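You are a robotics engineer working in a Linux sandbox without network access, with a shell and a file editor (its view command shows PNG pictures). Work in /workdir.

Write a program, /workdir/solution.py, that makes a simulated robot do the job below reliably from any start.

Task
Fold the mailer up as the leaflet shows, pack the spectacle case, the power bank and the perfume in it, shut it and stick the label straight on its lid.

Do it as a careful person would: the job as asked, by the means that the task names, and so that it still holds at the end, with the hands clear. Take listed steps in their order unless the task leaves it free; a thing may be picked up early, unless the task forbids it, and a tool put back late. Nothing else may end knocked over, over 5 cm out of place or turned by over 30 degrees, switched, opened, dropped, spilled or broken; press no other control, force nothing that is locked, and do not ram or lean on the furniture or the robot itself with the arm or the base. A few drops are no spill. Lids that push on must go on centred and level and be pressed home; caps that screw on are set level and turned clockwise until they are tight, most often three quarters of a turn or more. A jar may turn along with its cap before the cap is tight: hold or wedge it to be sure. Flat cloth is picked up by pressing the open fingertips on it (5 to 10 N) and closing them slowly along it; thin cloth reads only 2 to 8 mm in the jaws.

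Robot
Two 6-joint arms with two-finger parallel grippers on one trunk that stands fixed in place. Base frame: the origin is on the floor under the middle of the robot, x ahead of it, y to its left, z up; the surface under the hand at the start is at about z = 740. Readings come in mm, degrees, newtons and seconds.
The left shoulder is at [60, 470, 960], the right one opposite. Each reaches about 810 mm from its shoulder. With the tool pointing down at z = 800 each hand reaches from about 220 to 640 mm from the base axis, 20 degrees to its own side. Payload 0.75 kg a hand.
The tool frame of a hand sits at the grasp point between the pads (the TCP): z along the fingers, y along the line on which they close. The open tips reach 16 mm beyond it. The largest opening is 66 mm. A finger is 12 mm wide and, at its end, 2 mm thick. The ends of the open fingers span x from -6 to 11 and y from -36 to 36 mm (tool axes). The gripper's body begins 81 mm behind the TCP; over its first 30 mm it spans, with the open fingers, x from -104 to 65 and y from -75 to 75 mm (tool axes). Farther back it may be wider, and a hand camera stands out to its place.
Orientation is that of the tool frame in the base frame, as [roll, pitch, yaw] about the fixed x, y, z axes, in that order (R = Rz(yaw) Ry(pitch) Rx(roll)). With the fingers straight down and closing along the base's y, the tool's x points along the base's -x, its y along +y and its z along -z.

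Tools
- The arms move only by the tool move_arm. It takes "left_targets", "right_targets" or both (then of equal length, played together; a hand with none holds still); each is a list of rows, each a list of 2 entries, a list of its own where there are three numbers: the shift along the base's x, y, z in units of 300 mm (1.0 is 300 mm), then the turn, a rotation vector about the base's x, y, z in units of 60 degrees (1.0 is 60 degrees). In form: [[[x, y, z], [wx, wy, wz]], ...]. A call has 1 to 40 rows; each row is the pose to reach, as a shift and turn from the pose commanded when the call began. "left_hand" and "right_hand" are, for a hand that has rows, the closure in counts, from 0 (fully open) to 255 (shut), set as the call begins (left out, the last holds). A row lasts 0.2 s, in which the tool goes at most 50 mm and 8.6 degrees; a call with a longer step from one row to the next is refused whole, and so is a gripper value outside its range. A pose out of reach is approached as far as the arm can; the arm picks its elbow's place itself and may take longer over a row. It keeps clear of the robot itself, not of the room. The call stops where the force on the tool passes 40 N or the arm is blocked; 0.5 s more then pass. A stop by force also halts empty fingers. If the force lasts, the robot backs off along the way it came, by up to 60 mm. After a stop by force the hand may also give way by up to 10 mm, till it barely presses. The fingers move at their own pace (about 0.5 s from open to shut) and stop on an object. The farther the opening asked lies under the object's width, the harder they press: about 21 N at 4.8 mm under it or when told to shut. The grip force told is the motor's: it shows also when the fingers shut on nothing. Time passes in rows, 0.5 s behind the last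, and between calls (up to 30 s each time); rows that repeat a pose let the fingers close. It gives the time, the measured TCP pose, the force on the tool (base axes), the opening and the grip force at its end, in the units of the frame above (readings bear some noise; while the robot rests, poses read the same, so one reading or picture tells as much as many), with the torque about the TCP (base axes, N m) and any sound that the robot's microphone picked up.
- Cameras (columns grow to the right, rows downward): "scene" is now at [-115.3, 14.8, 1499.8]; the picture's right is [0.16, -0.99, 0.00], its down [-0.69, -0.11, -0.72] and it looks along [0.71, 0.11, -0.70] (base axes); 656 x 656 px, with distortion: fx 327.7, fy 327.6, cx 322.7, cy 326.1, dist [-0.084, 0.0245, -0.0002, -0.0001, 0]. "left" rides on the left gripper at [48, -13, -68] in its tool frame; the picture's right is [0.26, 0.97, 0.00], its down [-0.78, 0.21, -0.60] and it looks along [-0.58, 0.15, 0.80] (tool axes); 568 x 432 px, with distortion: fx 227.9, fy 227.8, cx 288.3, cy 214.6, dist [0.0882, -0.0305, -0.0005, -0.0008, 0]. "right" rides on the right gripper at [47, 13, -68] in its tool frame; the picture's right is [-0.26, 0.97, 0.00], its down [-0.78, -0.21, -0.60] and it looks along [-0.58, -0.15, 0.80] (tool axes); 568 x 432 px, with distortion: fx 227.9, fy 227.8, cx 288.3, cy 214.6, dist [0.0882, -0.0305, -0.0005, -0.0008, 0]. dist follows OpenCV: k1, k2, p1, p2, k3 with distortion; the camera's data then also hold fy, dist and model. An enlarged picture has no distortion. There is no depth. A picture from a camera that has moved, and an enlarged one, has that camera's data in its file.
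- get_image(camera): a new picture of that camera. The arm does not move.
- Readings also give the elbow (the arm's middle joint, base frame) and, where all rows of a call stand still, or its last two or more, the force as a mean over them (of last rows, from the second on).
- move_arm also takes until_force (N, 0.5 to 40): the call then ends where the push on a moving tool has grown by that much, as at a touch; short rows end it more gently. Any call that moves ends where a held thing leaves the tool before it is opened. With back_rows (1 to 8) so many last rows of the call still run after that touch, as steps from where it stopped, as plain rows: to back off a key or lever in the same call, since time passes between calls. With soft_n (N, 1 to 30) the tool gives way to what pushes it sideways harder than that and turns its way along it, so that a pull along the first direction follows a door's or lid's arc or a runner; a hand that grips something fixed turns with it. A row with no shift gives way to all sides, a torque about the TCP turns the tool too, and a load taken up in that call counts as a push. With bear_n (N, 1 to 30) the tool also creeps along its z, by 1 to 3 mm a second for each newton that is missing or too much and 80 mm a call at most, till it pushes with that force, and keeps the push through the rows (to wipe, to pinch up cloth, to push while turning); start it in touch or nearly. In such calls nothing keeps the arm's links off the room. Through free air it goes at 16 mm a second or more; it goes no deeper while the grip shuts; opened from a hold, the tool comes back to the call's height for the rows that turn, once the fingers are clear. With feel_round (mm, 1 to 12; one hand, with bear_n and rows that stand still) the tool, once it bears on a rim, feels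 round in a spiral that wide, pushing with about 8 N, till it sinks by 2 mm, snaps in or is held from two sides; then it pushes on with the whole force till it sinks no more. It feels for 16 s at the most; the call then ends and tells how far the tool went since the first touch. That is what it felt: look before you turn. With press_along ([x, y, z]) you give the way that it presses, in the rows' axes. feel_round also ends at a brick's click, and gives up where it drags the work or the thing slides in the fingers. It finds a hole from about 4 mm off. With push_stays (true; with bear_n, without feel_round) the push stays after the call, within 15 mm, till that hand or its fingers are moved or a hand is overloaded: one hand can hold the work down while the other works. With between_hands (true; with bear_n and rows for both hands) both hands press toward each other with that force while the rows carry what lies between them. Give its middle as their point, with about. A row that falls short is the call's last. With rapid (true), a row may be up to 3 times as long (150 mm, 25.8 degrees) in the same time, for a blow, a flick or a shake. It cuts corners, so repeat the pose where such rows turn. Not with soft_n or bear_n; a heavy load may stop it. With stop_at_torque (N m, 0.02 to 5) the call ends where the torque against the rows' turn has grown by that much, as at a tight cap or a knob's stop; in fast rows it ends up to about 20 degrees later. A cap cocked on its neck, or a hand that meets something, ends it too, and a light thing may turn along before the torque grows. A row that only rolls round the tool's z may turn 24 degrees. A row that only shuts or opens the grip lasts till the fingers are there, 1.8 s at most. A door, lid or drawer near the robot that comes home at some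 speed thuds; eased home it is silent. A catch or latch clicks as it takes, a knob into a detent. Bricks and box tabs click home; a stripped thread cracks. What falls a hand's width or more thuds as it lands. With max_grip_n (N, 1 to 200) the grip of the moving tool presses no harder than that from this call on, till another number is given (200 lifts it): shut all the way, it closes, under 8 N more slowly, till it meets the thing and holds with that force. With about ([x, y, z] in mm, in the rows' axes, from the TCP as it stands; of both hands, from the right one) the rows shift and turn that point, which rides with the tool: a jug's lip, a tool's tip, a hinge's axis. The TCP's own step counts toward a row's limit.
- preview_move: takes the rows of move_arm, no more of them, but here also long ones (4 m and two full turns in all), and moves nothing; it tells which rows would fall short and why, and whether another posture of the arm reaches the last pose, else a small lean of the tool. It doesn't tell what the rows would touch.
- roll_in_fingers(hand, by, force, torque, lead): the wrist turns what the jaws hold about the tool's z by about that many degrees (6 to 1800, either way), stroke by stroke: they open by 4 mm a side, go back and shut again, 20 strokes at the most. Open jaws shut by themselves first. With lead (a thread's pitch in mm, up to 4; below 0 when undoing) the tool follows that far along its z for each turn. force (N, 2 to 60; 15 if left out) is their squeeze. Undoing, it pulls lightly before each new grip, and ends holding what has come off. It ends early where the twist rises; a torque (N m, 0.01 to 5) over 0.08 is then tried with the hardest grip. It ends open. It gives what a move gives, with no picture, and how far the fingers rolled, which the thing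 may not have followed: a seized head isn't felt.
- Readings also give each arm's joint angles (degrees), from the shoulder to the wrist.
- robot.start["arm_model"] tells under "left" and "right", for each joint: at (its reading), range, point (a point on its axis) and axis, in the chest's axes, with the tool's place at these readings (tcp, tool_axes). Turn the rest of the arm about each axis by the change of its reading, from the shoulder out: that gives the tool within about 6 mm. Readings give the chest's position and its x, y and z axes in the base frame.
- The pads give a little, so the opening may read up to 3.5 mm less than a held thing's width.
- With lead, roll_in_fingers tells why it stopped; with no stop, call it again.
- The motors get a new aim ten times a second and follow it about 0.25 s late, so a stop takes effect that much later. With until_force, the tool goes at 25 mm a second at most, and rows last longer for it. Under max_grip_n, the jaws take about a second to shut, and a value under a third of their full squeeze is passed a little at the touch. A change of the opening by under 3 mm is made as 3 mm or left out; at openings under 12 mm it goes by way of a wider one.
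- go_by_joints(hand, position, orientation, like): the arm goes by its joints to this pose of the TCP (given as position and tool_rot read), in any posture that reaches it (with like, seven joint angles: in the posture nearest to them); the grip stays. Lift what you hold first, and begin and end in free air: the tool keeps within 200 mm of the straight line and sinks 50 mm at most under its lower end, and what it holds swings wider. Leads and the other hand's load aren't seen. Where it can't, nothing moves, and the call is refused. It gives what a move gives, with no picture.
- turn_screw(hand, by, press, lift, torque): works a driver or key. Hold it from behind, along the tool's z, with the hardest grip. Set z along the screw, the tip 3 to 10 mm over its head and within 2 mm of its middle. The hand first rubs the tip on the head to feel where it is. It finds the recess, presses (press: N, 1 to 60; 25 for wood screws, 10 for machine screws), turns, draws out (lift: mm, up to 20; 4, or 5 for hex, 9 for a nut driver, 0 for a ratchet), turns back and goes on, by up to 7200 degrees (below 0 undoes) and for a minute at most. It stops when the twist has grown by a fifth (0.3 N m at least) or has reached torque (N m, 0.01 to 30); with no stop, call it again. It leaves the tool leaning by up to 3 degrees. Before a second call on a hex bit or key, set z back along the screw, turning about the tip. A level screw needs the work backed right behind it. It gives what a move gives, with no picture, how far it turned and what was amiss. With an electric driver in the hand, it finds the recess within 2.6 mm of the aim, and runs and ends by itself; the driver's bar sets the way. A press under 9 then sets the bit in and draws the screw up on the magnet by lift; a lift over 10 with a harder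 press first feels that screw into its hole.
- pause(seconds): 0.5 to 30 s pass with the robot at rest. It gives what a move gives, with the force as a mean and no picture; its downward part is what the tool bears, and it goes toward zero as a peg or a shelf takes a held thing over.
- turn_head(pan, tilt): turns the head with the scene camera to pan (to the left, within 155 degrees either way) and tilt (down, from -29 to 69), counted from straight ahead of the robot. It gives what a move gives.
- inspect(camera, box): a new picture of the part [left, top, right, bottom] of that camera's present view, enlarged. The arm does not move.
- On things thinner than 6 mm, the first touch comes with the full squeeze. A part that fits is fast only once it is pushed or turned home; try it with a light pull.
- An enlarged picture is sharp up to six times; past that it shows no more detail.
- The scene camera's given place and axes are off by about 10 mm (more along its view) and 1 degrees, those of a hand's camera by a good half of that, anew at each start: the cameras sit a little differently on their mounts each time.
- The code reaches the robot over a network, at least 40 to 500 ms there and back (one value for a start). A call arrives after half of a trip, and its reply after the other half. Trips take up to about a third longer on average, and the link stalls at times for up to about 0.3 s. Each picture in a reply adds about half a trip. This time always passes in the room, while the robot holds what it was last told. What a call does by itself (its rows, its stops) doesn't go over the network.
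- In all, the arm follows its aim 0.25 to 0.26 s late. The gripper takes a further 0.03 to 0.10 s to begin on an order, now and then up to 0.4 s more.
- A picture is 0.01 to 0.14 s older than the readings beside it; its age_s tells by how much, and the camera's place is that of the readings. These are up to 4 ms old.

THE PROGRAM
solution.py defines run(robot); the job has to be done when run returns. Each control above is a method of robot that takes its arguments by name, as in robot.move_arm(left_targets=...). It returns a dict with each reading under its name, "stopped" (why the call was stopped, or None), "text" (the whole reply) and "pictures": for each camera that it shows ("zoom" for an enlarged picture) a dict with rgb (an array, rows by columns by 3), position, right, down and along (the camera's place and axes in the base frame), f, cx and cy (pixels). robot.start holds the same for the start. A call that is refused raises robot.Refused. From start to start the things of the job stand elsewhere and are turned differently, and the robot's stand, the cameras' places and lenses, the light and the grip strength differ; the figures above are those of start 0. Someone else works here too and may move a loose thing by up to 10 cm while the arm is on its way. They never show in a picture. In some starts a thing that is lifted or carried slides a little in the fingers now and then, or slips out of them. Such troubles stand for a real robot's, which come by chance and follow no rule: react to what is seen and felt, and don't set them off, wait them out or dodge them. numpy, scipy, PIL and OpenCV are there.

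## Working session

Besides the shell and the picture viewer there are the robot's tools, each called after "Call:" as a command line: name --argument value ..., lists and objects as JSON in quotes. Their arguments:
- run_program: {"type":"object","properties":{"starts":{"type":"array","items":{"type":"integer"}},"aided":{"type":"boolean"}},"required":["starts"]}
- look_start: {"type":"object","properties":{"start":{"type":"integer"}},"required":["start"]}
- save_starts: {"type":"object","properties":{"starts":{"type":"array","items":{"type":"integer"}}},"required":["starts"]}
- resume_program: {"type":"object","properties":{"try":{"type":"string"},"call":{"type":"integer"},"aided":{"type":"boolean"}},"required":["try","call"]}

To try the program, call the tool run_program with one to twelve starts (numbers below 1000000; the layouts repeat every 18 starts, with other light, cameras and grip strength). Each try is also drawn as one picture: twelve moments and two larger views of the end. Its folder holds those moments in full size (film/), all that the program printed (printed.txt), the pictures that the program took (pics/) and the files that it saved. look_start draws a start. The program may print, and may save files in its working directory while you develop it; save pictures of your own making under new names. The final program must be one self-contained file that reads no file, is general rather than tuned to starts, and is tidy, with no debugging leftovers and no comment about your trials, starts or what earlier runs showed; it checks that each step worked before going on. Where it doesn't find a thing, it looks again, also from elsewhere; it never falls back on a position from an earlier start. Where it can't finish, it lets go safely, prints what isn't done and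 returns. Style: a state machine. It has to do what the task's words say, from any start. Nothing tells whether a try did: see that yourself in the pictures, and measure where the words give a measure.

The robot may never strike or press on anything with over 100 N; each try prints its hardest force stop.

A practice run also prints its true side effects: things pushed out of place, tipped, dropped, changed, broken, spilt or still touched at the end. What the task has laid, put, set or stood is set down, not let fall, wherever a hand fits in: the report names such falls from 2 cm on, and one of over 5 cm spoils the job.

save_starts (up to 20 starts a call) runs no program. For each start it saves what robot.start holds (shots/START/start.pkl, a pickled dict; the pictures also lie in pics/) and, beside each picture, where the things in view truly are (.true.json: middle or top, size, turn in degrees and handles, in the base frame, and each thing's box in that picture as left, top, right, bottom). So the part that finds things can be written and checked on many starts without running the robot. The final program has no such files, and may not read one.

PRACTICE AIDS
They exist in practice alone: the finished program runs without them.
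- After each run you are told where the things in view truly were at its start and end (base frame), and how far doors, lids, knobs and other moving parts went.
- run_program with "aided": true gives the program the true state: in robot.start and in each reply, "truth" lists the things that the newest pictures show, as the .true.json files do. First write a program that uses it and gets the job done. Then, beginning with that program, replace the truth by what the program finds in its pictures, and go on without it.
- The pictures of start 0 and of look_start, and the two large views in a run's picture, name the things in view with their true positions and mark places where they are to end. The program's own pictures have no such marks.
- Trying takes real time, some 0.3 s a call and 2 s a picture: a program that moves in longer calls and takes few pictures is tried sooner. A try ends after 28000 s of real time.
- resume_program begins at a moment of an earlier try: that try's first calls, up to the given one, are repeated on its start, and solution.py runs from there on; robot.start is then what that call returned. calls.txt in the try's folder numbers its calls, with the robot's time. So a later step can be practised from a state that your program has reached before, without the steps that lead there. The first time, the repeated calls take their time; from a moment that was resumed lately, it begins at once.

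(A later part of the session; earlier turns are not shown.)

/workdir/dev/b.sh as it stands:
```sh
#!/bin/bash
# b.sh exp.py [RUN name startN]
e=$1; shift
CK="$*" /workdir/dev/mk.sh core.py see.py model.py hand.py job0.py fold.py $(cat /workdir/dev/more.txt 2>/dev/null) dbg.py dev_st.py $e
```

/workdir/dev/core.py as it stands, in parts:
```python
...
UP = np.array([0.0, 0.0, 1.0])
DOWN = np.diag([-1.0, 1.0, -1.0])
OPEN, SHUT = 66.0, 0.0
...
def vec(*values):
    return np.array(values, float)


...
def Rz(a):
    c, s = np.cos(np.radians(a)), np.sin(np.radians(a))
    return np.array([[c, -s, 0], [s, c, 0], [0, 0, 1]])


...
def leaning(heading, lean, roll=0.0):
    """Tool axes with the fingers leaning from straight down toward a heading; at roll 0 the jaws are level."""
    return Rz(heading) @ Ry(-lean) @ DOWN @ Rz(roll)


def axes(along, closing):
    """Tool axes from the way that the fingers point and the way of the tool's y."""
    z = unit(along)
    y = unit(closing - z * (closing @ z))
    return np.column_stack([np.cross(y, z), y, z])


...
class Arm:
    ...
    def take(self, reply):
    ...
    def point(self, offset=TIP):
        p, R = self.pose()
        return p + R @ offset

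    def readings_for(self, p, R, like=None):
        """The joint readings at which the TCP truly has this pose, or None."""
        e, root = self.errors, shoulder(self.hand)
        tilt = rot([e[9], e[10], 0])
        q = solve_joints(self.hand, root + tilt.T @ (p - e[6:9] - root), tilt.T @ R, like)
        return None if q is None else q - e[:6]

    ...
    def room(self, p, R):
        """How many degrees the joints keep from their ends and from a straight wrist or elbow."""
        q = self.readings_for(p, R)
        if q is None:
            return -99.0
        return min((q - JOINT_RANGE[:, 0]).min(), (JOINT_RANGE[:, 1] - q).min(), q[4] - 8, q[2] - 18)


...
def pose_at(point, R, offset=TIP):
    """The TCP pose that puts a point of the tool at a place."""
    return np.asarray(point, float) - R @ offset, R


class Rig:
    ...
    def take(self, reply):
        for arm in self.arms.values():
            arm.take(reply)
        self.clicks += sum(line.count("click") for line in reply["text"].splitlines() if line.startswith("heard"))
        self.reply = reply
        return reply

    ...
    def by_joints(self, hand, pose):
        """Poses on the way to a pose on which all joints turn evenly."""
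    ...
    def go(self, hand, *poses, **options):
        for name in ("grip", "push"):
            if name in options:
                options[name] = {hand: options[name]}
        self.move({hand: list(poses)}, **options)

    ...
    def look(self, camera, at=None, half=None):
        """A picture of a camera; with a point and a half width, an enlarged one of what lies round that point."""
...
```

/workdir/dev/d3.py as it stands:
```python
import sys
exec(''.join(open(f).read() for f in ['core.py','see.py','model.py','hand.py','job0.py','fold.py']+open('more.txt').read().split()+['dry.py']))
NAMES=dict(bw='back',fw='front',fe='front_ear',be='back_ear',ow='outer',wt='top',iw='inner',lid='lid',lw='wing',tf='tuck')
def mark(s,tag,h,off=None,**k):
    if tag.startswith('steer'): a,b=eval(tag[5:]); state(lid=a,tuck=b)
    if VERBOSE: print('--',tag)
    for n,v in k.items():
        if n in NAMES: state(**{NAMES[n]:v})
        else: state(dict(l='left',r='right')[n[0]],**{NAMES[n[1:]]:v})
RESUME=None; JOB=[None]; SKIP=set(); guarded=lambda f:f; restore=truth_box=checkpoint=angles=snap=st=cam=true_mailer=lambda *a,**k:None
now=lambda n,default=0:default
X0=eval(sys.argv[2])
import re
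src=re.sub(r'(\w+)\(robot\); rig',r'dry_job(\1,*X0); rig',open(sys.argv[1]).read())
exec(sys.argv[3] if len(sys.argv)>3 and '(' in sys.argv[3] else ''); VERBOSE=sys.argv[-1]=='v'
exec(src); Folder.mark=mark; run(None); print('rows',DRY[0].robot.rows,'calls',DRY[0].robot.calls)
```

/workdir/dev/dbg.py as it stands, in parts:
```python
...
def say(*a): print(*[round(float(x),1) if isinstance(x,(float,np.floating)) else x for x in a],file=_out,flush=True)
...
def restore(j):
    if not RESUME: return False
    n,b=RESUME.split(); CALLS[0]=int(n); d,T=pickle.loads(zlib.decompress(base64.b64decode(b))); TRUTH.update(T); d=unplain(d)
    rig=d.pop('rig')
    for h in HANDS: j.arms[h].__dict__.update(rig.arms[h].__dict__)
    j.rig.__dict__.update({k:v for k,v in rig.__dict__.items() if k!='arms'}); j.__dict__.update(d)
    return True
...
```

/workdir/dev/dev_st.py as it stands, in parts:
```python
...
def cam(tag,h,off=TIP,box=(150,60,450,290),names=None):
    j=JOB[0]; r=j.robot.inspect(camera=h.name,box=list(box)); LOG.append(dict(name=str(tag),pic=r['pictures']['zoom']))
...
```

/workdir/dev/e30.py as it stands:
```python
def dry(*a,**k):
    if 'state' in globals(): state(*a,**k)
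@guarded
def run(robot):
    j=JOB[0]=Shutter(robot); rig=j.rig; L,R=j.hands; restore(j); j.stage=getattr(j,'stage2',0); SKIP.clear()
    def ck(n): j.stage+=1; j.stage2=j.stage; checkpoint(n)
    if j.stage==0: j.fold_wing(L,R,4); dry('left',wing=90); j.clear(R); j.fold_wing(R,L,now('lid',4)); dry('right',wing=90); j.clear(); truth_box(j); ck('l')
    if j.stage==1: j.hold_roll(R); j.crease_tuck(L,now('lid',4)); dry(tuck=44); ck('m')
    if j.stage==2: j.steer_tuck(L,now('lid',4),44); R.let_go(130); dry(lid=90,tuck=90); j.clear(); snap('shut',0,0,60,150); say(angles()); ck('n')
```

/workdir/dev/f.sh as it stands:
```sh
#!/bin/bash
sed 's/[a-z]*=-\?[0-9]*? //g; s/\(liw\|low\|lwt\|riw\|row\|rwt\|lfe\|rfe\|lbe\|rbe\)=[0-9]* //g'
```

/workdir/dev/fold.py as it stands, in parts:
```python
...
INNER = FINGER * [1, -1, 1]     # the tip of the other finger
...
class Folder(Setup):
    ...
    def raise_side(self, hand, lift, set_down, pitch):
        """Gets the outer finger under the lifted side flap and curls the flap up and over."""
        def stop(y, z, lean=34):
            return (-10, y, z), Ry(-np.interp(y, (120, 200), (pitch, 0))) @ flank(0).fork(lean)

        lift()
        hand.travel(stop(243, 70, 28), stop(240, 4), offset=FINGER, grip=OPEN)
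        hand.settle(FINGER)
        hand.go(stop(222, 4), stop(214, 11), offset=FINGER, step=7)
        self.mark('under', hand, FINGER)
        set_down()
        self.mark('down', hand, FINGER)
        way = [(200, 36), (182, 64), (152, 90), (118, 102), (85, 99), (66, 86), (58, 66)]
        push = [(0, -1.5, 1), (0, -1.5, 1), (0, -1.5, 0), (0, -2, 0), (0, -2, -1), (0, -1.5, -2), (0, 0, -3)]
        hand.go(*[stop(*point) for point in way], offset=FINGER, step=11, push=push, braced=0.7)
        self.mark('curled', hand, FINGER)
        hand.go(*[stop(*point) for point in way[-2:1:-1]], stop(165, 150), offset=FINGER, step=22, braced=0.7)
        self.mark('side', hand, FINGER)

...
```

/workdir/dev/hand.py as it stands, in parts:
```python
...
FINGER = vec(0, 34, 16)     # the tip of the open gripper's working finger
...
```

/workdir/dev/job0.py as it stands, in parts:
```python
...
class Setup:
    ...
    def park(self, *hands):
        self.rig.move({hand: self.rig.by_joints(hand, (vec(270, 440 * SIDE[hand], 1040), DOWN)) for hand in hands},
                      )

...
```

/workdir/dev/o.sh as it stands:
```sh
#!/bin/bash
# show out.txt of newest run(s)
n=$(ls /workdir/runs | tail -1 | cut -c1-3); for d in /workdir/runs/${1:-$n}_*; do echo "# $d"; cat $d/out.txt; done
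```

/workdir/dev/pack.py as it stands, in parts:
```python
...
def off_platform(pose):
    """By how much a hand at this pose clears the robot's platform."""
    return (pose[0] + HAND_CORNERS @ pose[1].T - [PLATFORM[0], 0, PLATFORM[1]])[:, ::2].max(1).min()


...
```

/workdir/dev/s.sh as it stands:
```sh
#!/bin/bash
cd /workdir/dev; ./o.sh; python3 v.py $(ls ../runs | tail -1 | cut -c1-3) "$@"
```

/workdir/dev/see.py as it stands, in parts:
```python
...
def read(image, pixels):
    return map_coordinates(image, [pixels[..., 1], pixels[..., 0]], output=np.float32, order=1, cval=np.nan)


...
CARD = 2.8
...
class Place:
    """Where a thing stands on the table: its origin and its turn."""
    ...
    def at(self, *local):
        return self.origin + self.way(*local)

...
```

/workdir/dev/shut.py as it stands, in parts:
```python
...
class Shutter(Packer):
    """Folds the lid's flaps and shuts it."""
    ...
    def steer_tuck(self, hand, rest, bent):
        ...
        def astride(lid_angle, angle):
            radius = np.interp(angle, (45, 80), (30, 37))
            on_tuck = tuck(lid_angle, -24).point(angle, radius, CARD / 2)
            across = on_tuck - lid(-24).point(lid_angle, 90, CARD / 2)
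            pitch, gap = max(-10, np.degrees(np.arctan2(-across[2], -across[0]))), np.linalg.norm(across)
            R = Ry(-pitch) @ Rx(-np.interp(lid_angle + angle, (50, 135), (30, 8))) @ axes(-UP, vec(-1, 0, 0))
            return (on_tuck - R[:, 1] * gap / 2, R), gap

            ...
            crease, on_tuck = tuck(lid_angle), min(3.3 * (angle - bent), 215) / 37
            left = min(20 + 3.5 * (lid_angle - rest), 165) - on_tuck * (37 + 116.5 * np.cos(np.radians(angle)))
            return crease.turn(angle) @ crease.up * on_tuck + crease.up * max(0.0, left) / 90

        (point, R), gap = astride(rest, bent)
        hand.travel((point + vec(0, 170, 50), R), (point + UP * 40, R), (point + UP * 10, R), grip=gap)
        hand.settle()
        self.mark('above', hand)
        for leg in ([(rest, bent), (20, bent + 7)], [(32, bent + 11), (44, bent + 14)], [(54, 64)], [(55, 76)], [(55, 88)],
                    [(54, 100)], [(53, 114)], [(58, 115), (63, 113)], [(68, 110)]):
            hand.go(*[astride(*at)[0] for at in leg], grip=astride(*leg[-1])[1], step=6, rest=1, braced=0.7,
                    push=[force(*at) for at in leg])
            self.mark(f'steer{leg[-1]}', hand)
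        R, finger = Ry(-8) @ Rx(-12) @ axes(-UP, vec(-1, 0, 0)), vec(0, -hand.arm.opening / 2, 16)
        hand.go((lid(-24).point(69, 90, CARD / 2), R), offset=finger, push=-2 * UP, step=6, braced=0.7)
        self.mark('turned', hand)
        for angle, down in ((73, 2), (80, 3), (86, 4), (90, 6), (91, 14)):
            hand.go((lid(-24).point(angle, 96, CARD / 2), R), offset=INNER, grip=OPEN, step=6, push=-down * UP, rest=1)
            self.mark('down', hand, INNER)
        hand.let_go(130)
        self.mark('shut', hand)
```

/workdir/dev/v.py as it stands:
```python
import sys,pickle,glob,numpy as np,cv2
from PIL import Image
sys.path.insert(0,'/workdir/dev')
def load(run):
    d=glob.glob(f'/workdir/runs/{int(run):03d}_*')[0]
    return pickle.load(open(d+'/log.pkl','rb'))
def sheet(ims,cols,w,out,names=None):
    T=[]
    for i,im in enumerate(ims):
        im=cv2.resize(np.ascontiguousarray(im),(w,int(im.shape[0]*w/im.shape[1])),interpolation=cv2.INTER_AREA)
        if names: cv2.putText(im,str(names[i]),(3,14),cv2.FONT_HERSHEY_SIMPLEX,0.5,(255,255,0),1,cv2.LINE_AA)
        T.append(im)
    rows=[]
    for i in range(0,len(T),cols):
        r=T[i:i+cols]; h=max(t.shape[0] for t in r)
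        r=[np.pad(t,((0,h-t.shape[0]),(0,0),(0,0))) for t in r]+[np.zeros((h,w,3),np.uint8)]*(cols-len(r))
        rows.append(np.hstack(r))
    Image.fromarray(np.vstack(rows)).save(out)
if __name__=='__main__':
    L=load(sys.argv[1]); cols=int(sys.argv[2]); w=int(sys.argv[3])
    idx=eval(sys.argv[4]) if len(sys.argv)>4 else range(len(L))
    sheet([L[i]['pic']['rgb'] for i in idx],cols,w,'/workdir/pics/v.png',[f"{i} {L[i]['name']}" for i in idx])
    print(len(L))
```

```bash
cd /workdir/dev; python3 - <<'E'
s=open('shut.py').read()
s=s.replace("axes(-UP, vec(-1, 0, 0))","axes(-UP, vec(1, 0, 0))").replace("on_tuck - R[:, 1] * gap / 2","on_tuck + R[:, 1] * gap / 2").replace("vec(0, -hand.arm.opening / 2, 16)","vec(0, hand.arm.opening / 2, 16)").replace("R), offset=INNER, grip=OPEN, step=6","R), offset=FINGER, grip=OPEN, step=6").replace("self.mark('down', hand, INNER)","self.mark('down', hand, FINGER)")
open('shut.py','w').write(s)
E
python3 d3.py e30.py 380,15,0 "state(back=89,front=90,lid=3,front_ear=90,back_ear=90,outer=90,top=90,inner=90)" v | sed -n '/steer_tuck/,$p' | grep -v '^--'; ./b.sh e30.py 058 m start5
```

```text
steer_tuck:1377 l n=27 [ 57. -24. 207.] [ 42.  44.  46.  29.  77. -49.] 
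steer_tuck:1382 l n=10 [ 17. -24. 181.] [ 46.  41.  56.  25.  73. -47.] 
steer_tuck:1382 l n=12 [-27. -24. 138.] [ 52.  40.  63.  19.  71. -42.] 
steer_tuck:1382 r n=12 [ -5. -95.  66.] [ 40.  29. 105.  53.  33.  88.] r.lid/cam=4 r.wing/cam=4
steer_tuck:1382 l n=4 [-38. -24. 118.] [ 57.  38.  70.   7.  62. -36.] 
steer_tuck:1382 l n=2 [-38. -24. 113.] [ 61.  37.  73.  -5.  58. -28.] 
steer_tuck:1382 l n=2 [-36. -24. 110.] [ 64.  36.  77. -15.  53. -20.] 
steer_tuck:1382 l n=1 [-32. -24. 109.] [ 66.  35.  81. -25.  49. -12.] 
steer_tuck:1382 l n=2 [-27. -24. 109.] [ 69.  35.  84. -39.  47.   0.] 
steer_tuck:1382 l n=4 [-34. -24.  93.] [ 73.  37.  89. -56.  46.  17.] 
steer_tuck:1382 l n=2 [-37. -24.  85.] [ 74.  38.  90. -62.  46.  23.] 
steer_tuck:1386 l n=6 [-43. -24.  95.] [ 60.  36.  78.  -1.  52. -30.] 
steer_tuck:1389 l n=4 [-65. -24.  89.] [ 63.  35.  82.  -2.  49. -27.] 
steer_tuck:1389 l n=2 [-68. -24.  78.] [ 63.  36.  82.  -2.  47. -27.] 
steer_tuck:1389 l n=2 [-69. -24.  68.] [ 63.  37.  83.  -2.  46. -27.] 
steer_tuck:1389 l n=2 [-70. -24.  61.] [ 63.  37.  83.  -2.  45. -26.] 
steer_tuck:1389 l n=3 [-70. -24.  59.] [ 63.  37.  83.  -2.  45. -26.] l.lid/finger=-6 r.lid/finger=-6
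let_go:696 l n=5 [-70. -24.  65.] [ 63.  37.  83.  -2.  46. -26.] 
let_go:697 l n=2 [-70. -24. 115.] [ 63.  32.  81.  -2.  53. -27.] 
let_go:696 r n=3 [ -5. -95.  72.] [ 40.  28. 105.  52.  34.  89.] 
let_go:697 r n=2 [ -5. -95. 117.] [ 40.  23. 104.  45.  38.  98.] 
clear:863 l n=24 [-20. 285. 160.] [ 18.   0. 122.  24.  54.   5.] 
None
rows 497 calls 65
resume 058_start5 call 497
```

Call:
resume_program --try "058_start5" --call 497 --aided true

```text
start 5: the program ran to its end; ended at 773 s after 43 calls; force stops 0; side effects: none; picture: runs/062_start5/film.png
truly, at the start (base frame, mm): mailer middle [298.0, 5.0, 741.0], turned -68.0 degrees; spectacle case middle [339.0, 521.0, 753.0], turned 92.0 degrees; mailer inside top [302.0, 6.0, 743.0], turned -68.0 degrees; power bank middle [429.0, 335.0, 750.0], turned 102.0 degrees; perfume middle [271.0, 335.0, 753.0], turned -89.0 degrees; label middle [349.0, -355.0, 815.0], turned -51.0 degrees; mailer right outer wall middle [346.0, -116.0, 741.0], turned to -0.0 degrees (shut 90.0, open 0.0); mailer back wall middle [383.0, 38.0, 741.0], turned to -0.0 degrees (shut 90.0, open 0.0); mailer right back ear middle [426.0, -75.0, 741.0], turned to 0.0 degrees (shut 90.0, open 0.0); mailer right wall top middle [359.0, -148.0, 741.0], turned to 0.0 degrees (shut 90.0, open 0.0); mailer front wall middle [214.0, -28.0, 741.0], turned to 0.0 degrees (shut 90.0, open 0.0); mailer right front ear middle [260.0, -141.0, 741.0], turned to -0.0 degrees (shut 90.0, open 0.0); mailer right inner wall middle [372.0, -180.0, 741.0], turned to 0.0 degrees (shut 90.0, open 0.0); mailer right lid wing middle [506.0, -31.0, 741.0], turned to 0.0 degrees (shut 90.0, open 0.0); mailer lid middle [465.0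, 71.0, 741.0], turned to -0.0 degrees (shut 90.0, open 0.0); mailer left back ear middle [336.0, 151.0, 741.0], turned to 0.0 degrees (shut 90.0, open 0.0)
truly, at the end (base frame, mm): mailer middle [395.0, 11.0, 741.0], turned -101.0 degrees; spectacle case middle [383.0, 23.0, 780.0], turned 82.0 degrees; mailer inside top [399.0, 11.0, 743.0], turned -101.0 degrees; power bank middle [402.0, 35.0, 753.0], turned -13.0 degrees; perfume middle [387.0, -26.0, 756.0], turned 169.0 degrees; label middle [349.0, -355.0, 815.0], turned -51.0 degrees; label feeder middle [388.0, -324.0, 777.0], turned -51.0 degrees; mailer left wall top middle [413.0, 105.0, 805.0], turned to 81.6 degrees (shut 90.0, open 0.0); mailer left lid wing middle [409.0, 96.0, 820.0], turned to 93.1 degrees (shut 90.0, open 0.0); mailer left outer wall middle [414.0, 108.0, 773.0], turned to 89.6 degrees (shut 90.0, open 0.0); mailer left inner wall middle [412.0, 101.0, 774.0], turned to 97.7 degrees (shut 90.0, open 0.0); mailer right wall top middle [378.0, -82.0, 805.0], turned to 80.4 degrees (shut 90.0, open 0.0); mailer right lid wing middle [377.0, -73.0, 820.0], turned to 91.8 degrees (shut 90.0, open 0.0); mailer right outer wall middle [377.0, -85.0, 773.0], turned to 89.6 degrees (shut 90.0, open 0.0); mailer right inner wall middle [379.0, -78.0, 775.0], turned to 98.9 degrees (shut 90.0, open 0.0); mailer right front ear middle [346.0, -76.0, 771.0], turned to 89.5 degrees (shut 90.0, open 0.0)
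truly, parts that move: mailer right outer wall turns from 90 (shut) to 0 (open) degrees: -0 at the start, -0 to 90.4 on the way, 89.6 at the end; mailer back wall turns from 90 (shut) to 0 (open) degrees: -0 at the start, -0 to 91.2 on the way, 91.2 at the end; mailer right back ear turns from 90 (shut) to 0 (open) degrees: 0 at the start, 0 to 90 on the way, 89.5 at the end; mailer right wall top turns from 90 (shut) to 0 (open) degrees: 0 at the start, 0 to 80.4 on the way, 80.4 at the end; mailer front wall turns from 90 (shut) to 0 (open) degrees: 0 at the start, 0 to 91.2 on the way, 90.8 at the end; mailer right front ear turns from 90 (shut) to 0 (open) degrees: -0 at the start, -0 to 90 on the way, 89.5 at the end; mailer right inner wall turns from 90 (shut) to 0 (open) degrees: 0 at the start, 0 to 99 on the way, 98.9 at the end; mailer right lid wing turns from 90 (shut) to 0 (open) degrees: 0 at the start, 0 to 91.9 on the way, 91.8 at the end
```

```bash
cd /workdir/dev; ./s.sh 4 400 "[0,1,2,3,5,7,8,9,10,12,15,17]" | ./f.sh
```

```text
# /workdir/runs/062_start5
above l [ 56.5 -23.4 208.1] F [-2.1  2.2 -0.1] g 54.1 bw=89 fw=90 llw=93 lid=4 rlw=92 tf=44 [377.   9.  -2.] t 0
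steer(20, 51) l [ 18.3 -23.6 175.2] F [ 6.6 -6.4  1.5] g 53.9 bw=91 fw=90 llw=93 lid=21 rlw=92 tf=57 [377.   9.  -2.] t 0
steer(44, 58) l [-24.3 -23.3 132.5] F [-1.7  1.6  3.3] g 54.2 bw=91 fw=90 llw=93 lid=46 rlw=92 tf=59 [378.   9.  -2.] t 0
steer(54, 64) l [-37.3 -22.5 110.4] F [ 2.4 -5.7  0.9] g 54.2 bw=91 fw=90 llw=93 lid=59 rlw=92 tf=59 [378.   9.  -2.] t 0
steer(55, 76) l [-38.4 -22.4 104.7] F [ 0.6 -3.9  1. ] g 51.9 bw=91 fw=90 llw=93 lid=62 rlw=92 tf=67 [378.   9.  -2.] t 0
steer(55, 88) l [-36.4 -22.3 100. ] F [-0.8 -4.   1.2] g 48.6 bw=90 fw=90 llw=93 lid=65 rlw=92 tf=80 [378.   9.  -2.] t 0
steer(54, 100) l [-32.3 -21.9  99.6] F [-2.6 -4.3  1.2] g 44.4 bw=89 fw=90 llw=93 lid=65 rlw=92 tf=94 [378.   9.  -2.] t 0
steer(53, 114) l [-23.5 -20.6 101.4] F [-2.5 -3.4  2.3] g 38.9 fw=91 llw=93 lid=65 rlw=92 tf=94 [392.   8.  -9.] t 0
steer(63, 113) l [-25.8 -22.1  95.8] F [-7.1  4.  15.8] g 41.5 fw=91 llw=93 lid=64 rlw=92 tf=100 [392.   8.  -9.] t 0
steer(68, 110) l [-24.7 -22.4  94.1] F [-6.2  4.6 16.4] g 43.2 fw=91 llw=93 lid=64 rlw=92 tf=102 [392.   8.  -9.] t 0
turned l [-35.7 -23.1  90.9] F [0.5 0.1 1.7] g 40.3 fw=89 llw=93 lid=71 rlw=92 tf=58 [392.   8.  -9.] t 0
down l [-22.8 -18.8  84.9] F [ 3.6 -4.9 -1.5] g 66.0 bw=91 fw=89 lid=78 rlw=92 tf=57 [392.   8.  -9.] t 0
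down l [-27.9 -18.6  74.1] F [ 1.4 -0.1  2.9] g 66.0 bw=91 fw=89 lid=84 rlw=92 tf=57 [392.   8.  -9.] t 0
down l [-27.8 -18.6  69.3] F [-1.7  4.7 12.2] g 66.0 bw=91 fw=91 lid=87 rlw=92 tf=45 [392.   8.  -9.] t 0
down l [-26.8 -18.9  68.5] F [-4.3 10.2 21.9] g 65.6 bw=91 fw=91 lid=88 rlw=92 tf=31 [392.   8.  -9.] t 0
down l [-27.2 -19.1  67.8] F [-4.6  8.8 29.9] g 65.6 bw=91 fw=91 lid=88 rlw=92 tf=24 [392.   8.  -9.] t 0
shut l [-69.7 -19.7 111.2] F [ 0.7 -0.4 -2.8] g 66.0 bw=91 fw=91 lid=62 rlw=92 tf=43 [392.   8.  -9.] t 0
llw=93 rlw=92 tf=44?
## checkpoint n 540 773.3
real 141 robot 773.3 calls 540
18
```

View /workdir/pics/v.png

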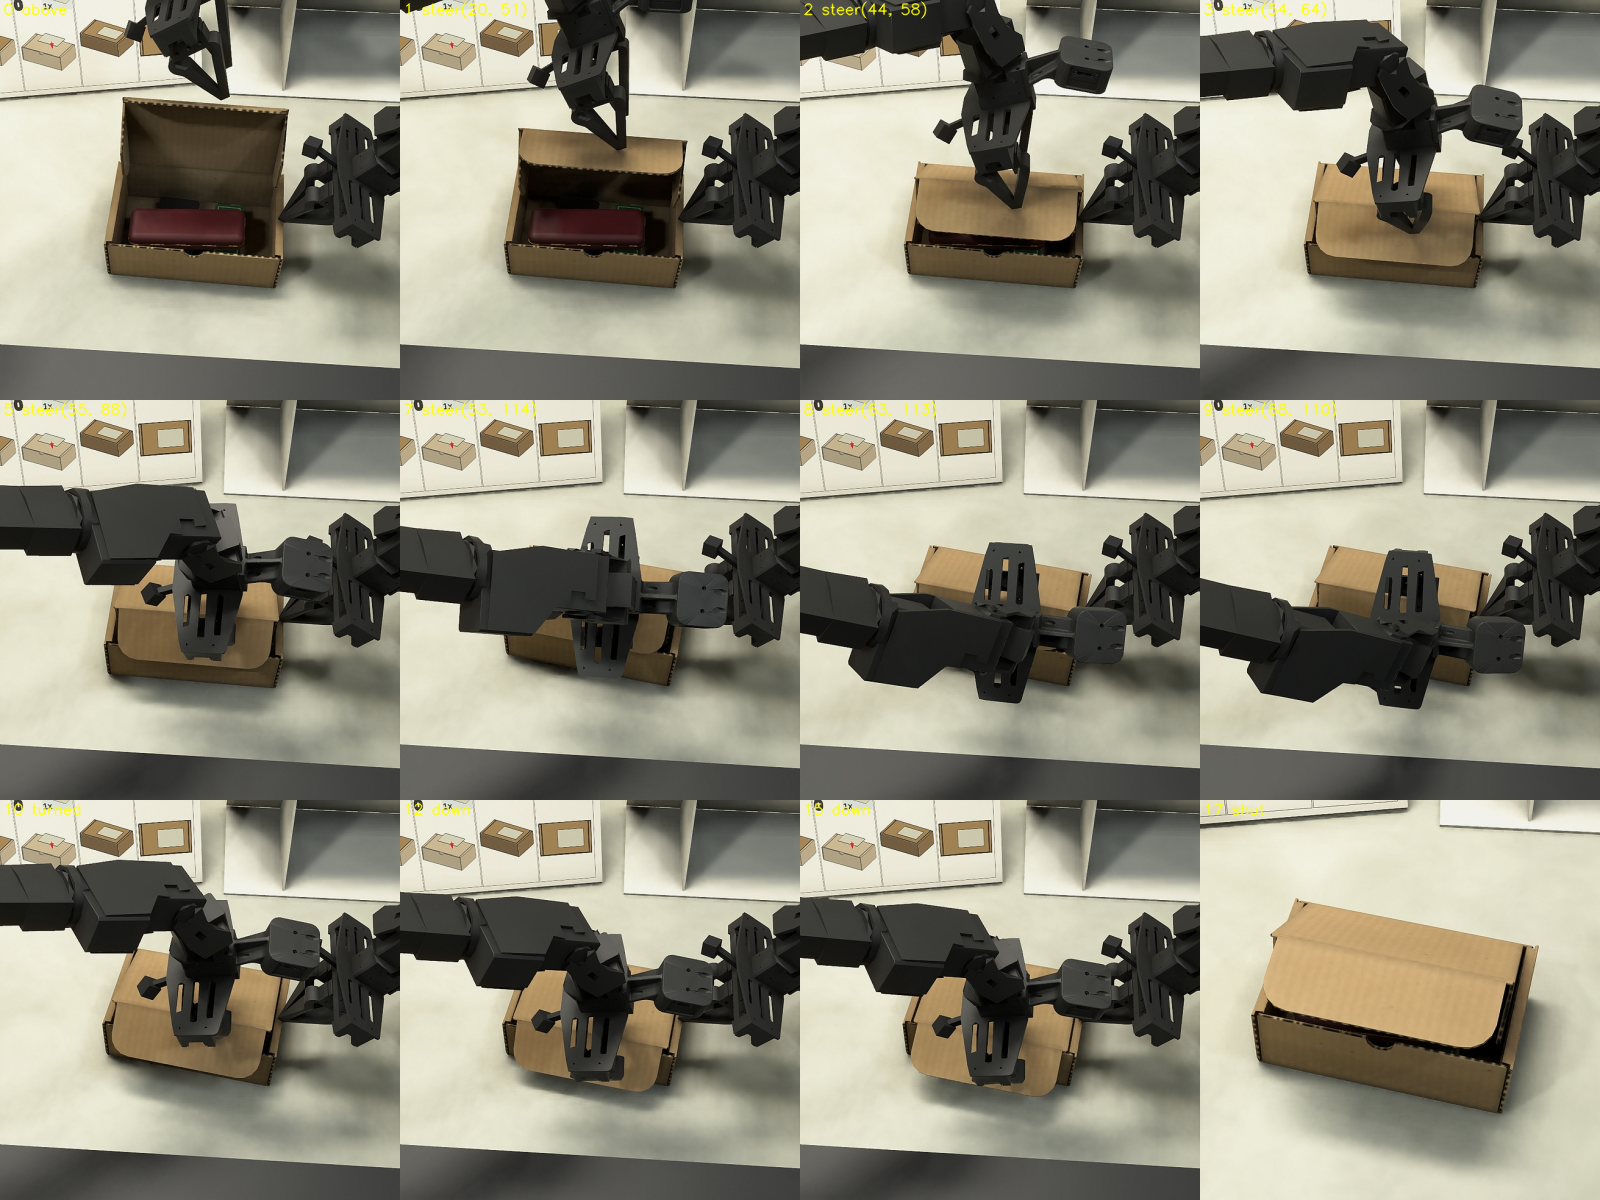

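```bash
cd /workdir/dev; python3 - <<'E'
s=open('shut.py').read()
s=s.replace("            radius = np.interp(angle, (45, 80), (30, 37))\n","").replace("point(angle, radius, CARD / 2)","point(angle, 37, CARD / 2)")
s=s.replace('''([(rest, bent), (20, bent + 7)], [(32, bent + 11), (44, bent + 14)], [(54, 64)], [(55, 76)], [(55, 88)],
                    [(54, 100)], [(53, 114)], [(58, 115), (63, 113)], [(68, 110)]):''','''([(rest, bent), (20, bent + 7)], [(32, bent + 11), (42, bent + 15)], [(46, 68), (46, 80)], [(46, 92)],
                    [(46, 105)], [(46, 118)], [(53, 118), (59, 117)], [(63, 115)], [(68, 111)]):''')
open('shut.py','w').write(s)
E
python3 d3.py e30.py 380,15,0 "state(back=89,front=90,lid=3,front_ear=90,back_ear=90,outer=90,top=90,inner=90)" | sed -n '/steer_tuck/,$p' | grep -v '^--'; ./b.sh e30.py 058 m start5
```

```text
steer_tuck:1381 r n=11 [ -5. -95.  66.] [ 40.  29. 105.  53.  33.  88.] r.lid/cam=4 r.wing/cam=4
steer_tuck:1388 l n=3 [-70. -24.  59.] [ 63.  37.  83.  -2.  45. -26.] l.lid/finger=-6 r.lid/finger=-6
None
rows 498 calls 65
resume 058_start5 call 497
```

Call:
resume_program --try "058_start5" --call 497 --aided true

```text
start 5: the program ran to its end; ended at 772 s after 43 calls; force stops 0; side effects: none; picture: runs/063_start5/film.png
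truly, at the start (base frame, mm): mailer middle [298.0, 5.0, 741.0], turned -68.0 degrees; spectacle case middle [339.0, 521.0, 753.0], turned 92.0 degrees; mailer inside top [302.0, 6.0, 743.0], turned -68.0 degrees; power bank middle [429.0, 335.0, 750.0], turned 102.0 degrees; perfume middle [271.0, 335.0, 753.0], turned -89.0 degrees; label middle [349.0, -355.0, 815.0], turned -51.0 degrees; mailer right outer wall middle [346.0, -116.0, 741.0], turned to -0.0 degrees (shut 90.0, open 0.0); mailer back wall middle [383.0, 38.0, 741.0], turned to -0.0 degrees (shut 90.0, open 0.0); mailer right back ear middle [426.0, -75.0, 741.0], turned to 0.0 degrees (shut 90.0, open 0.0); mailer right wall top middle [359.0, -148.0, 741.0], turned to 0.0 degrees (shut 90.0, open 0.0); mailer front wall middle [214.0, -28.0, 741.0], turned to 0.0 degrees (shut 90.0, open 0.0); mailer right front ear middle [260.0, -141.0, 741.0], turned to -0.0 degrees (shut 90.0, open 0.0); mailer right inner wall middle [372.0, -180.0, 741.0], turned to 0.0 degrees (shut 90.0, open 0.0); mailer right lid wing middle [506.0, -31.0, 741.0], turned to 0.0 degrees (shut 90.0, open 0.0); mailer lid middle [465.0, 71.0, 741.0], turned to -0.0 degrees (shut 90.0, open 0.0); mailer left back ear middle [336.0, 151.0, 741.0], turned to 0.0 degrees (shut 90.0, open 0.0)
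truly, at the end (base frame, mm): mailer middle [378.0, 10.0, 741.0], turned -92.0 degrees; spectacle case middle [369.0, 23.0, 779.0], turned 89.0 degrees; power bank middle [384.0, 35.0, 753.0], turned -5.0 degrees; label middle [349.0, -355.0, 815.0], turned -51.0 degrees; label feeder middle [388.0, -324.0, 777.0], turned -51.0 degrees; mailer left wall top middle [381.0, 105.0, 805.0], turned to 81.6 degrees (shut 90.0, open 0.0); mailer left outer wall middle [381.0, 108.0, 773.0], turned to 89.6 degrees (shut 90.0, open 0.0); mailer left front ear middle [348.0, 106.0, 772.0], turned to 89.5 degrees (shut 90.0, open 0.0); mailer left inner wall middle [381.0, 101.0, 774.0], turned to 97.7 degrees (shut 90.0, open 0.0); mailer left lid wing middle [382.0, 96.0, 779.0], turned to 93.2 degrees (shut 90.0, open 0.0); mailer right wall top middle [375.0, -85.0, 805.0], turned to 80.3 degrees (shut 90.0, open 0.0); mailer right outer wall middle [375.0, -89.0, 773.0], turned to 89.6 degrees (shut 90.0, open 0.0); mailer right front ear middle [342.0, -84.0, 772.0], turned to 89.5 degrees (shut 90.0, open 0.0); mailer right inner wall middle [376.0, -81.0, 775.0], turned to 98.9 degrees (shut 90.0, open 0.0); mailer right lid wing middle [377.0, -76.0, 779.0], turned to 91.8 degrees (shut 90.0, open 0.0); mailer lid middle [379.0, 10.0, 802.0], turned to 91.4 degrees (shut 90.0, open 0.0)
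truly, parts that move: mailer right outer wall turns from 90 (shut) to 0 (open) degrees: -0 at the start, -0 to 90.4 on the way, 89.6 at the end; mailer back wall turns from 90 (shut) to 0 (open) degrees: -0 at the start, -0 to 91.2 on the way, 90.9 at the end; mailer right back ear turns from 90 (shut) to 0 (open) degrees: 0 at the start, 0 to 90 on the way, 89.5 at the end; mailer right wall top turns from 90 (shut) to 0 (open) degrees: 0 at the start, 0 to 80.3 on the way, 80.3 at the end; mailer front wall turns from 90 (shut) to 0 (open) degrees: 0 at the start, 0 to 89.5 on the way, 89.3 at the end; mailer right front ear turns from 90 (shut) to 0 (open) degrees: -0 at the start, -0 to 90.1 on the way, 89.5 at the end; mailer right inner wall turns from 90 (shut) to 0 (open) degrees: 0 at the start, 0 to 99 on the way, 98.9 at the end; mailer right lid wing turns from 90 (shut) to 0 (open) degrees: 0 at the start, 0 to 91.9 on the way, 91.8 at the end
```

```bash
cd /workdir/dev; ./s.sh 4 400 "[1,3,6,8,9,10,13,17]" | ./f.sh
```

```text
# /workdir/runs/063_start5
above l [ 54.5 -23.5 211.2] F [-2.7  2.4 -0.9] g 59.7 bw=89 fw=90 llw=93 lid=4 rlw=92 tf=44 [377.   9.  -2.] t 0
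steer(20, 51) l [ 16.8 -23.3 177.5] F [ 7.4 -6.9  0.3] g 59.7 bw=91 fw=90 llw=93 lid=20 rlw=92 tf=56 [377.   9.  -2.] t 0
steer(42, 59) l [-23.5 -22.  137.3] F [ 0.4 -0.9  3.1] g 56.6 bw=91 fw=90 llw=93 lid=42 rlw=92 tf=61 [378.   9.  -2.] t 0
steer(46, 80) l [-28.8 -22.1 120.9] F [ 0.4 -4.6  1.6] g 51.2 bw=91 fw=90 llw=93 lid=49 rlw=92 tf=79 [378.   9.  -2.] t 0
steer(46, 92) l [-25.1 -21.7 118.6] F [ 0.4 -5.4  3.3] g 47.8 bw=91 fw=90 llw=93 lid=49 rlw=92 tf=93 [378.   9.  -2.] t 0
steer(46, 105) l [-20.  -21.4 114.9] F [-0.8 -4.9  2.3] g 42.3 bw=90 fw=90 llw=93 lid=50 rlw=92 tf=111 [378.   9.  -2.] t 0
steer(46, 118) l [-18.2 -21.6 113.6] F [-1.5 -4.3  2.6] g 36.7 bw=90 fw=90 llw=93 lid=51 rlw=92 tf=123 [378.   9.  -2.] t 0
steer(59, 117) l [-22.9 -20.   97. ] F [-2.  -0.   3.7] g 36.7 bw=90 fw=90 llw=93 lid=58 rlw=92 tf=125 [378.   9.  -2.] t 0
steer(63, 115) l [-24.6 -19.7  90.9] F [-2.6 -0.8  3.4] g 37.2 bw=90 fw=90 llw=93 lid=61 rlw=92 tf=124 [378.   9.  -2.] t 0
steer(68, 111) l [-25.4 -18.9  85.1] F [-1.7 -3.4  4.2] g 38.8 bw=90 fw=90 llw=93 lid=64 rlw=92 tf=124 [378.   9.  -2.] t 0
turned l [-34.1 -19.6  92.6] F [-2.   5.7  3. ] g 37.9 bw=91 fw=90 llw=93 lid=68 rlw=92 tf=103 [378.   9.  -2.] t 0
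down l [-20.8 -17.9  88.5] F [ 5.2 -4.8 -0.7] g 66.0 fw=90 llw=93 lid=73 rlw=92 tf=102 [378.   9.  -2.] t 0
down l [-25.5 -17.8  77.3] F [ 1.5 -0.1  3. ] g 66.0 fw=90 llw=93 lid=81 rlw=92 tf=97 [378.   9.  -2.] t 0
down l [-27.5 -17.4  66. ] F [2.2 0.8 4.2] g 66.0 fw=89 llw=93 lid=89 rlw=92 tf=91 [378.   9.  -2.] t 0
down l [-26.8 -17.4  62.3] F [-1.2  4.7 15. ] g 65.8 fw=89 llw=93 lid=91 rlw=92 tf=88 [378.   9.  -2.] t 0
down l [-26.8 -17.4  62.2] F [-1.   3.5 23.1] g 66.0 fw=89 llw=93 lid=92 rlw=92 tf=88 [378.   9.  -2.] t 0
shut l [-71.  -20.4 111. ] F [ 0.2 -0.5 -2.2] g 66.0 bw=91 fw=89 lid=91 rlw=92 tf=88 [378.   9.  -2.] t 0
llw=93 rlw=92 tf=88?
## checkpoint n 540 772.4
real 135 robot 772.4 calls 540
18
```

View /workdir/pics/v.png

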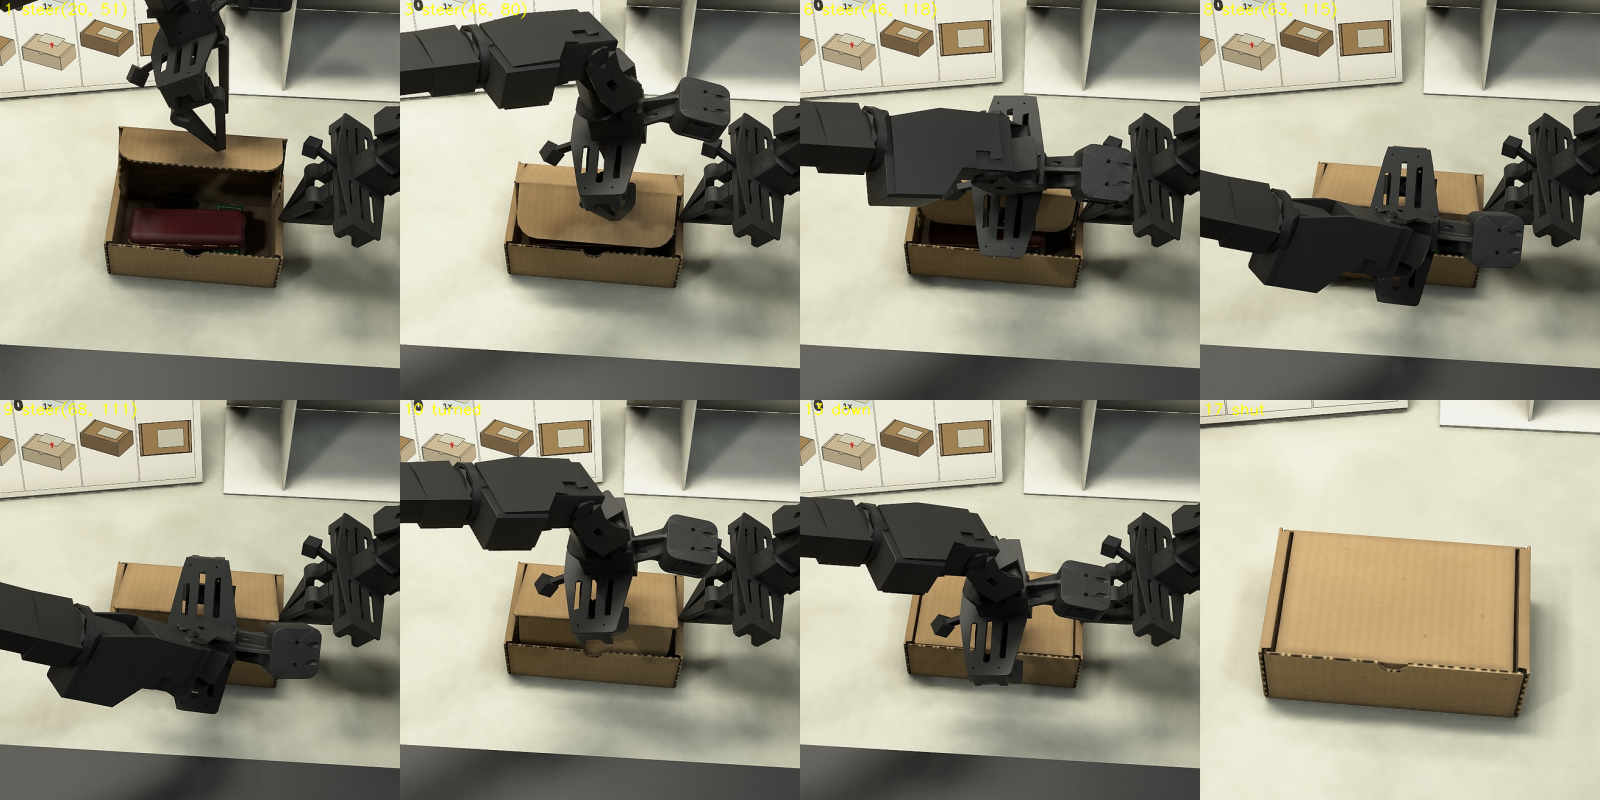

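```bash
cd /workdir/dev
sed -i 's/\[(46, 105)\], \[(46, 118)\], \[(53, 118), (59, 117)\], \[(63, 115)\], \[(68, 111)\]/[(46, 104)], [(46, 114)], [(53, 114), (59, 113)], [(64, 111)], [(69, 108)]/' shut.py
cat > e31.py <<'E'
@guarded
def run(robot):
    j=JOB[0]=Shutter(robot); rig=j.rig; L,R=j.hands; restore(j)
    j.park('left','right')
    t=TRUTH['label']; lab=Place(*t['centre'][:2],t['yaw']+90,815); say(t,TRUTH['label feeder'])
    rig.take(robot.turn_head(pan=-30,tilt=50)); rig.look('scene',name='wide'); rig.look('scene',lab.at(20,0,-20),130,name='feeder')
    for p,Rr in ((lab.at(-20,0,110),Rz(lab.angle)@DOWN),(lab.at(-25,-85,15),Rz(lab.angle)@leaning(90,75,0)),(lab.at(-25,-85,-10),Rz(lab.angle)@leaning(90,85,180))):
        pose=pose_at(p,Rr); say(R.arm.room(*pose),R.arm.readings_for(*pose),off_platform(pose))
    pose=pose_at(lab.at(-20,0,110),Rz(lab.angle)@DOWN)
    rig.go('right',*rig.by_joints('right',pose),grip=OPEN); rig.look('right',name='above'); cam('z',R,box=(130,20,450,260))
E
./b.sh e31.py 063 n start5; python3 - <<'E'
import json,glob
for k in range(18):
    T={x['name']:x for x in json.load(open(f'/workdir/shots/{k}/pics/000_scene.true.json'))['things']} if False else None
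    d=json.load(open(f'/workdir/shots/{k}/pics/000_scene.true.json')); T={}
    for c in ('scene','right','left'):
        d=json.load(open(f'/workdir/shots/{k}/pics/000_{c}.true.json'))
        for v in d.values():
            if isinstance(v,list):
                for x in v: T[x['name']]=x
    print(k,T.get('label',{}).get('centre'),T.get('label',{}).get('yaw'),T.get('label feeder',{}).get('centre'),T.get('label feeder',{}).get('size'),[n for n in T if not n.startswith('mailer') and n not in('label','label feeder','perfume','power bank','spectacle case')])
E
```

```text
resume 063_start5 call 540
0 [390.0, -274.0, 815.0] -107.0 None None []
1 [459.0, -283.0, 815.0] -114.0 None None []
2 [381.0, -315.0, 815.0] -85.0 None None []
3 [383.0, -374.0, 815.0] -81.0 None None []
4 [434.0, -290.0, 815.0] -127.0 None None []
5 [349.0, -355.0, 815.0] -51.0 None None []
6 [566.0, -286.0, 815.0] -59.0 None None []
7 [240.0, -293.0, 815.0] -127.0 None None []
8 [397.0, -391.0, 815.0] -86.0 None None []
9 [423.0, -341.0, 815.0] -122.0 None None []
10 [314.0, -356.0, 815.0] -76.0 None None []
11 [390.0, -415.0, 815.0] -93.0 None None []
12 [338.0, -317.0, 815.0] -95.0 None None []
13 [500.0, -374.0, 815.0] -80.0 None None []
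14 [266.0, -387.0, 815.0] -79.0 None None []
15 [422.0, -345.0, 815.0] -92.0 None None []
16 [488.0, -305.0, 815.0] -113.0 None None []
17 [471.0, -312.0, 815.0] -54.0 None None []
```

Call:
resume_program --try "063_start5" --call 540 --aided true

```text
start 5: the program ran to its end; ended at 778 s after 7 calls; force stops 0; side effects: none; picture: runs/064_start5/film.png
truly, at the start (base frame, mm): mailer middle [298.0, 5.0, 741.0], turned -68.0 degrees; spectacle case middle [339.0, 521.0, 753.0], turned 92.0 degrees; mailer inside top [302.0, 6.0, 743.0], turned -68.0 degrees; power bank middle [429.0, 335.0, 750.0], turned 102.0 degrees; perfume middle [271.0, 335.0, 753.0], turned -89.0 degrees; label middle [349.0, -355.0, 815.0], turned -51.0 degrees; mailer right outer wall middle [346.0, -116.0, 741.0], turned to -0.0 degrees (shut 90.0, open 0.0); mailer back wall middle [383.0, 38.0, 741.0], turned to -0.0 degrees (shut 90.0, open 0.0); mailer right back ear middle [426.0, -75.0, 741.0], turned to 0.0 degrees (shut 90.0, open 0.0); mailer right wall top middle [359.0, -148.0, 741.0], turned to 0.0 degrees (shut 90.0, open 0.0); mailer front wall middle [214.0, -28.0, 741.0], turned to 0.0 degrees (shut 90.0, open 0.0); mailer right front ear middle [260.0, -141.0, 741.0], turned to -0.0 degrees (shut 90.0, open 0.0); mailer right inner wall middle [372.0, -180.0, 741.0], turned to 0.0 degrees (shut 90.0, open 0.0); mailer right lid wing middle [506.0, -31.0, 741.0], turned to 0.0 degrees (shut 90.0, open 0.0); mailer lid middle [465.0, 71.0, 741.0], turned to -0.0 degrees (shut 90.0, open 0.0); mailer left back ear middle [336.0, 151.0, 741.0], turned to 0.0 degrees (shut 90.0, open 0.0)
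truly, at the end (base frame, mm): mailer middle [378.0, 10.0, 741.0], turned -92.0 degrees; spectacle case middle [369.0, 23.0, 779.0], turned 89.0 degrees; power bank middle [384.0, 35.0, 753.0], turned -5.0 degrees; label middle [349.0, -355.0, 815.0], turned -51.0 degrees; label feeder middle [388.0, -324.0, 777.0], turned -51.0 degrees; mailer right wall top middle [375.0, -85.0, 805.0], turned to 80.3 degrees (shut 90.0, open 0.0); mailer right outer wall middle [375.0, -89.0, 773.0], turned to 89.6 degrees (shut 90.0, open 0.0); mailer right front ear middle [342.0, -84.0, 772.0], turned to 89.5 degrees (shut 90.0, open 0.0); mailer right inner wall middle [376.0, -81.0, 775.0], turned to 98.9 degrees (shut 90.0, open 0.0); mailer right lid wing middle [377.0, -76.0, 779.0], turned to 91.8 degrees (shut 90.0, open 0.0); mailer lid middle [379.0, 10.0, 802.0], turned to 91.4 degrees (shut 90.0, open 0.0); mailer left wall top middle [381.0, 105.0, 805.0], turned to 81.6 degrees (shut 90.0, open 0.0); mailer front wall middle [319.0, 12.0, 773.0], turned to 89.3 degrees (shut 90.0, open 0.0); mailer tuck flap middle [322.0, 12.0, 772.0], turned to 88.2 degrees (shut 90.0, open 0.0); mailer back wall middle [437.0, 8.0, 773.0], turned to 90.9 degrees (shut 90.0, open 0.0); mailer left outer wall middle [381.0, 108.0, 773.0], turned to 89.6 degrees (shut 90.0, open 0.0)
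truly, parts that move: mailer right outer wall turns from 90 (shut) to 0 (open) degrees: -0 at the start, -0 to 90.4 on the way, 89.6 at the end; mailer back wall turns from 90 (shut) to 0 (open) degrees: -0 at the start, -0 to 91.2 on the way, 90.9 at the end; mailer right back ear turns from 90 (shut) to 0 (open) degrees: 0 at the start, 0 to 90 on the way, 89.5 at the end; mailer right wall top turns from 90 (shut) to 0 (open) degrees: 0 at the start, 0 to 80.3 on the way, 80.3 at the end; mailer front wall turns from 90 (shut) to 0 (open) degrees: 0 at the start, 0 to 89.5 on the way, 89.3 at the end; mailer right front ear turns from 90 (shut) to 0 (open) degrees: -0 at the start, -0 to 90.1 on the way, 89.5 at the end; mailer right inner wall turns from 90 (shut) to 0 (open) degrees: 0 at the start, 0 to 99 on the way, 98.9 at the end; mailer right lid wing turns from 90 (shut) to 0 (open) degrees: 0 at the start, 0 to 91.9 on the way, 91.8 at the end
```

```bash
cd /workdir/dev; ./s.sh 2 700 | ./f.sh
```

```text
# /workdir/runs/064_start5
{'name': 'label', 'centre': [349.0, -355.0, 815.0], 'size': [100.0, 66.0, 0.0], 'yaw': -51.0, 'tilt': 0, 'foot_top_z': [815.0, 816.0], 't': 774.2} {'name': 'label feeder', 'centre': [388.0, -324.0, 777.0], 'size': [120.0, 118.0, 75.0], 'yaw': -51.0, 'tilt': 0, 'foot_top_z': [740.0, 815.0], 't': 774.2}
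55.8 [ 20.2  -7.7 122.2  -2.   67.4 -18.2] 122.0
14.6 [ -16.3   50.1   88.    34.2  111.4 -155.1] 180.9
8.6 [-16.7  60.   82.3  37.1 117.4  23.7] 183.5
real 9 robot 777.8 calls 547
4
```

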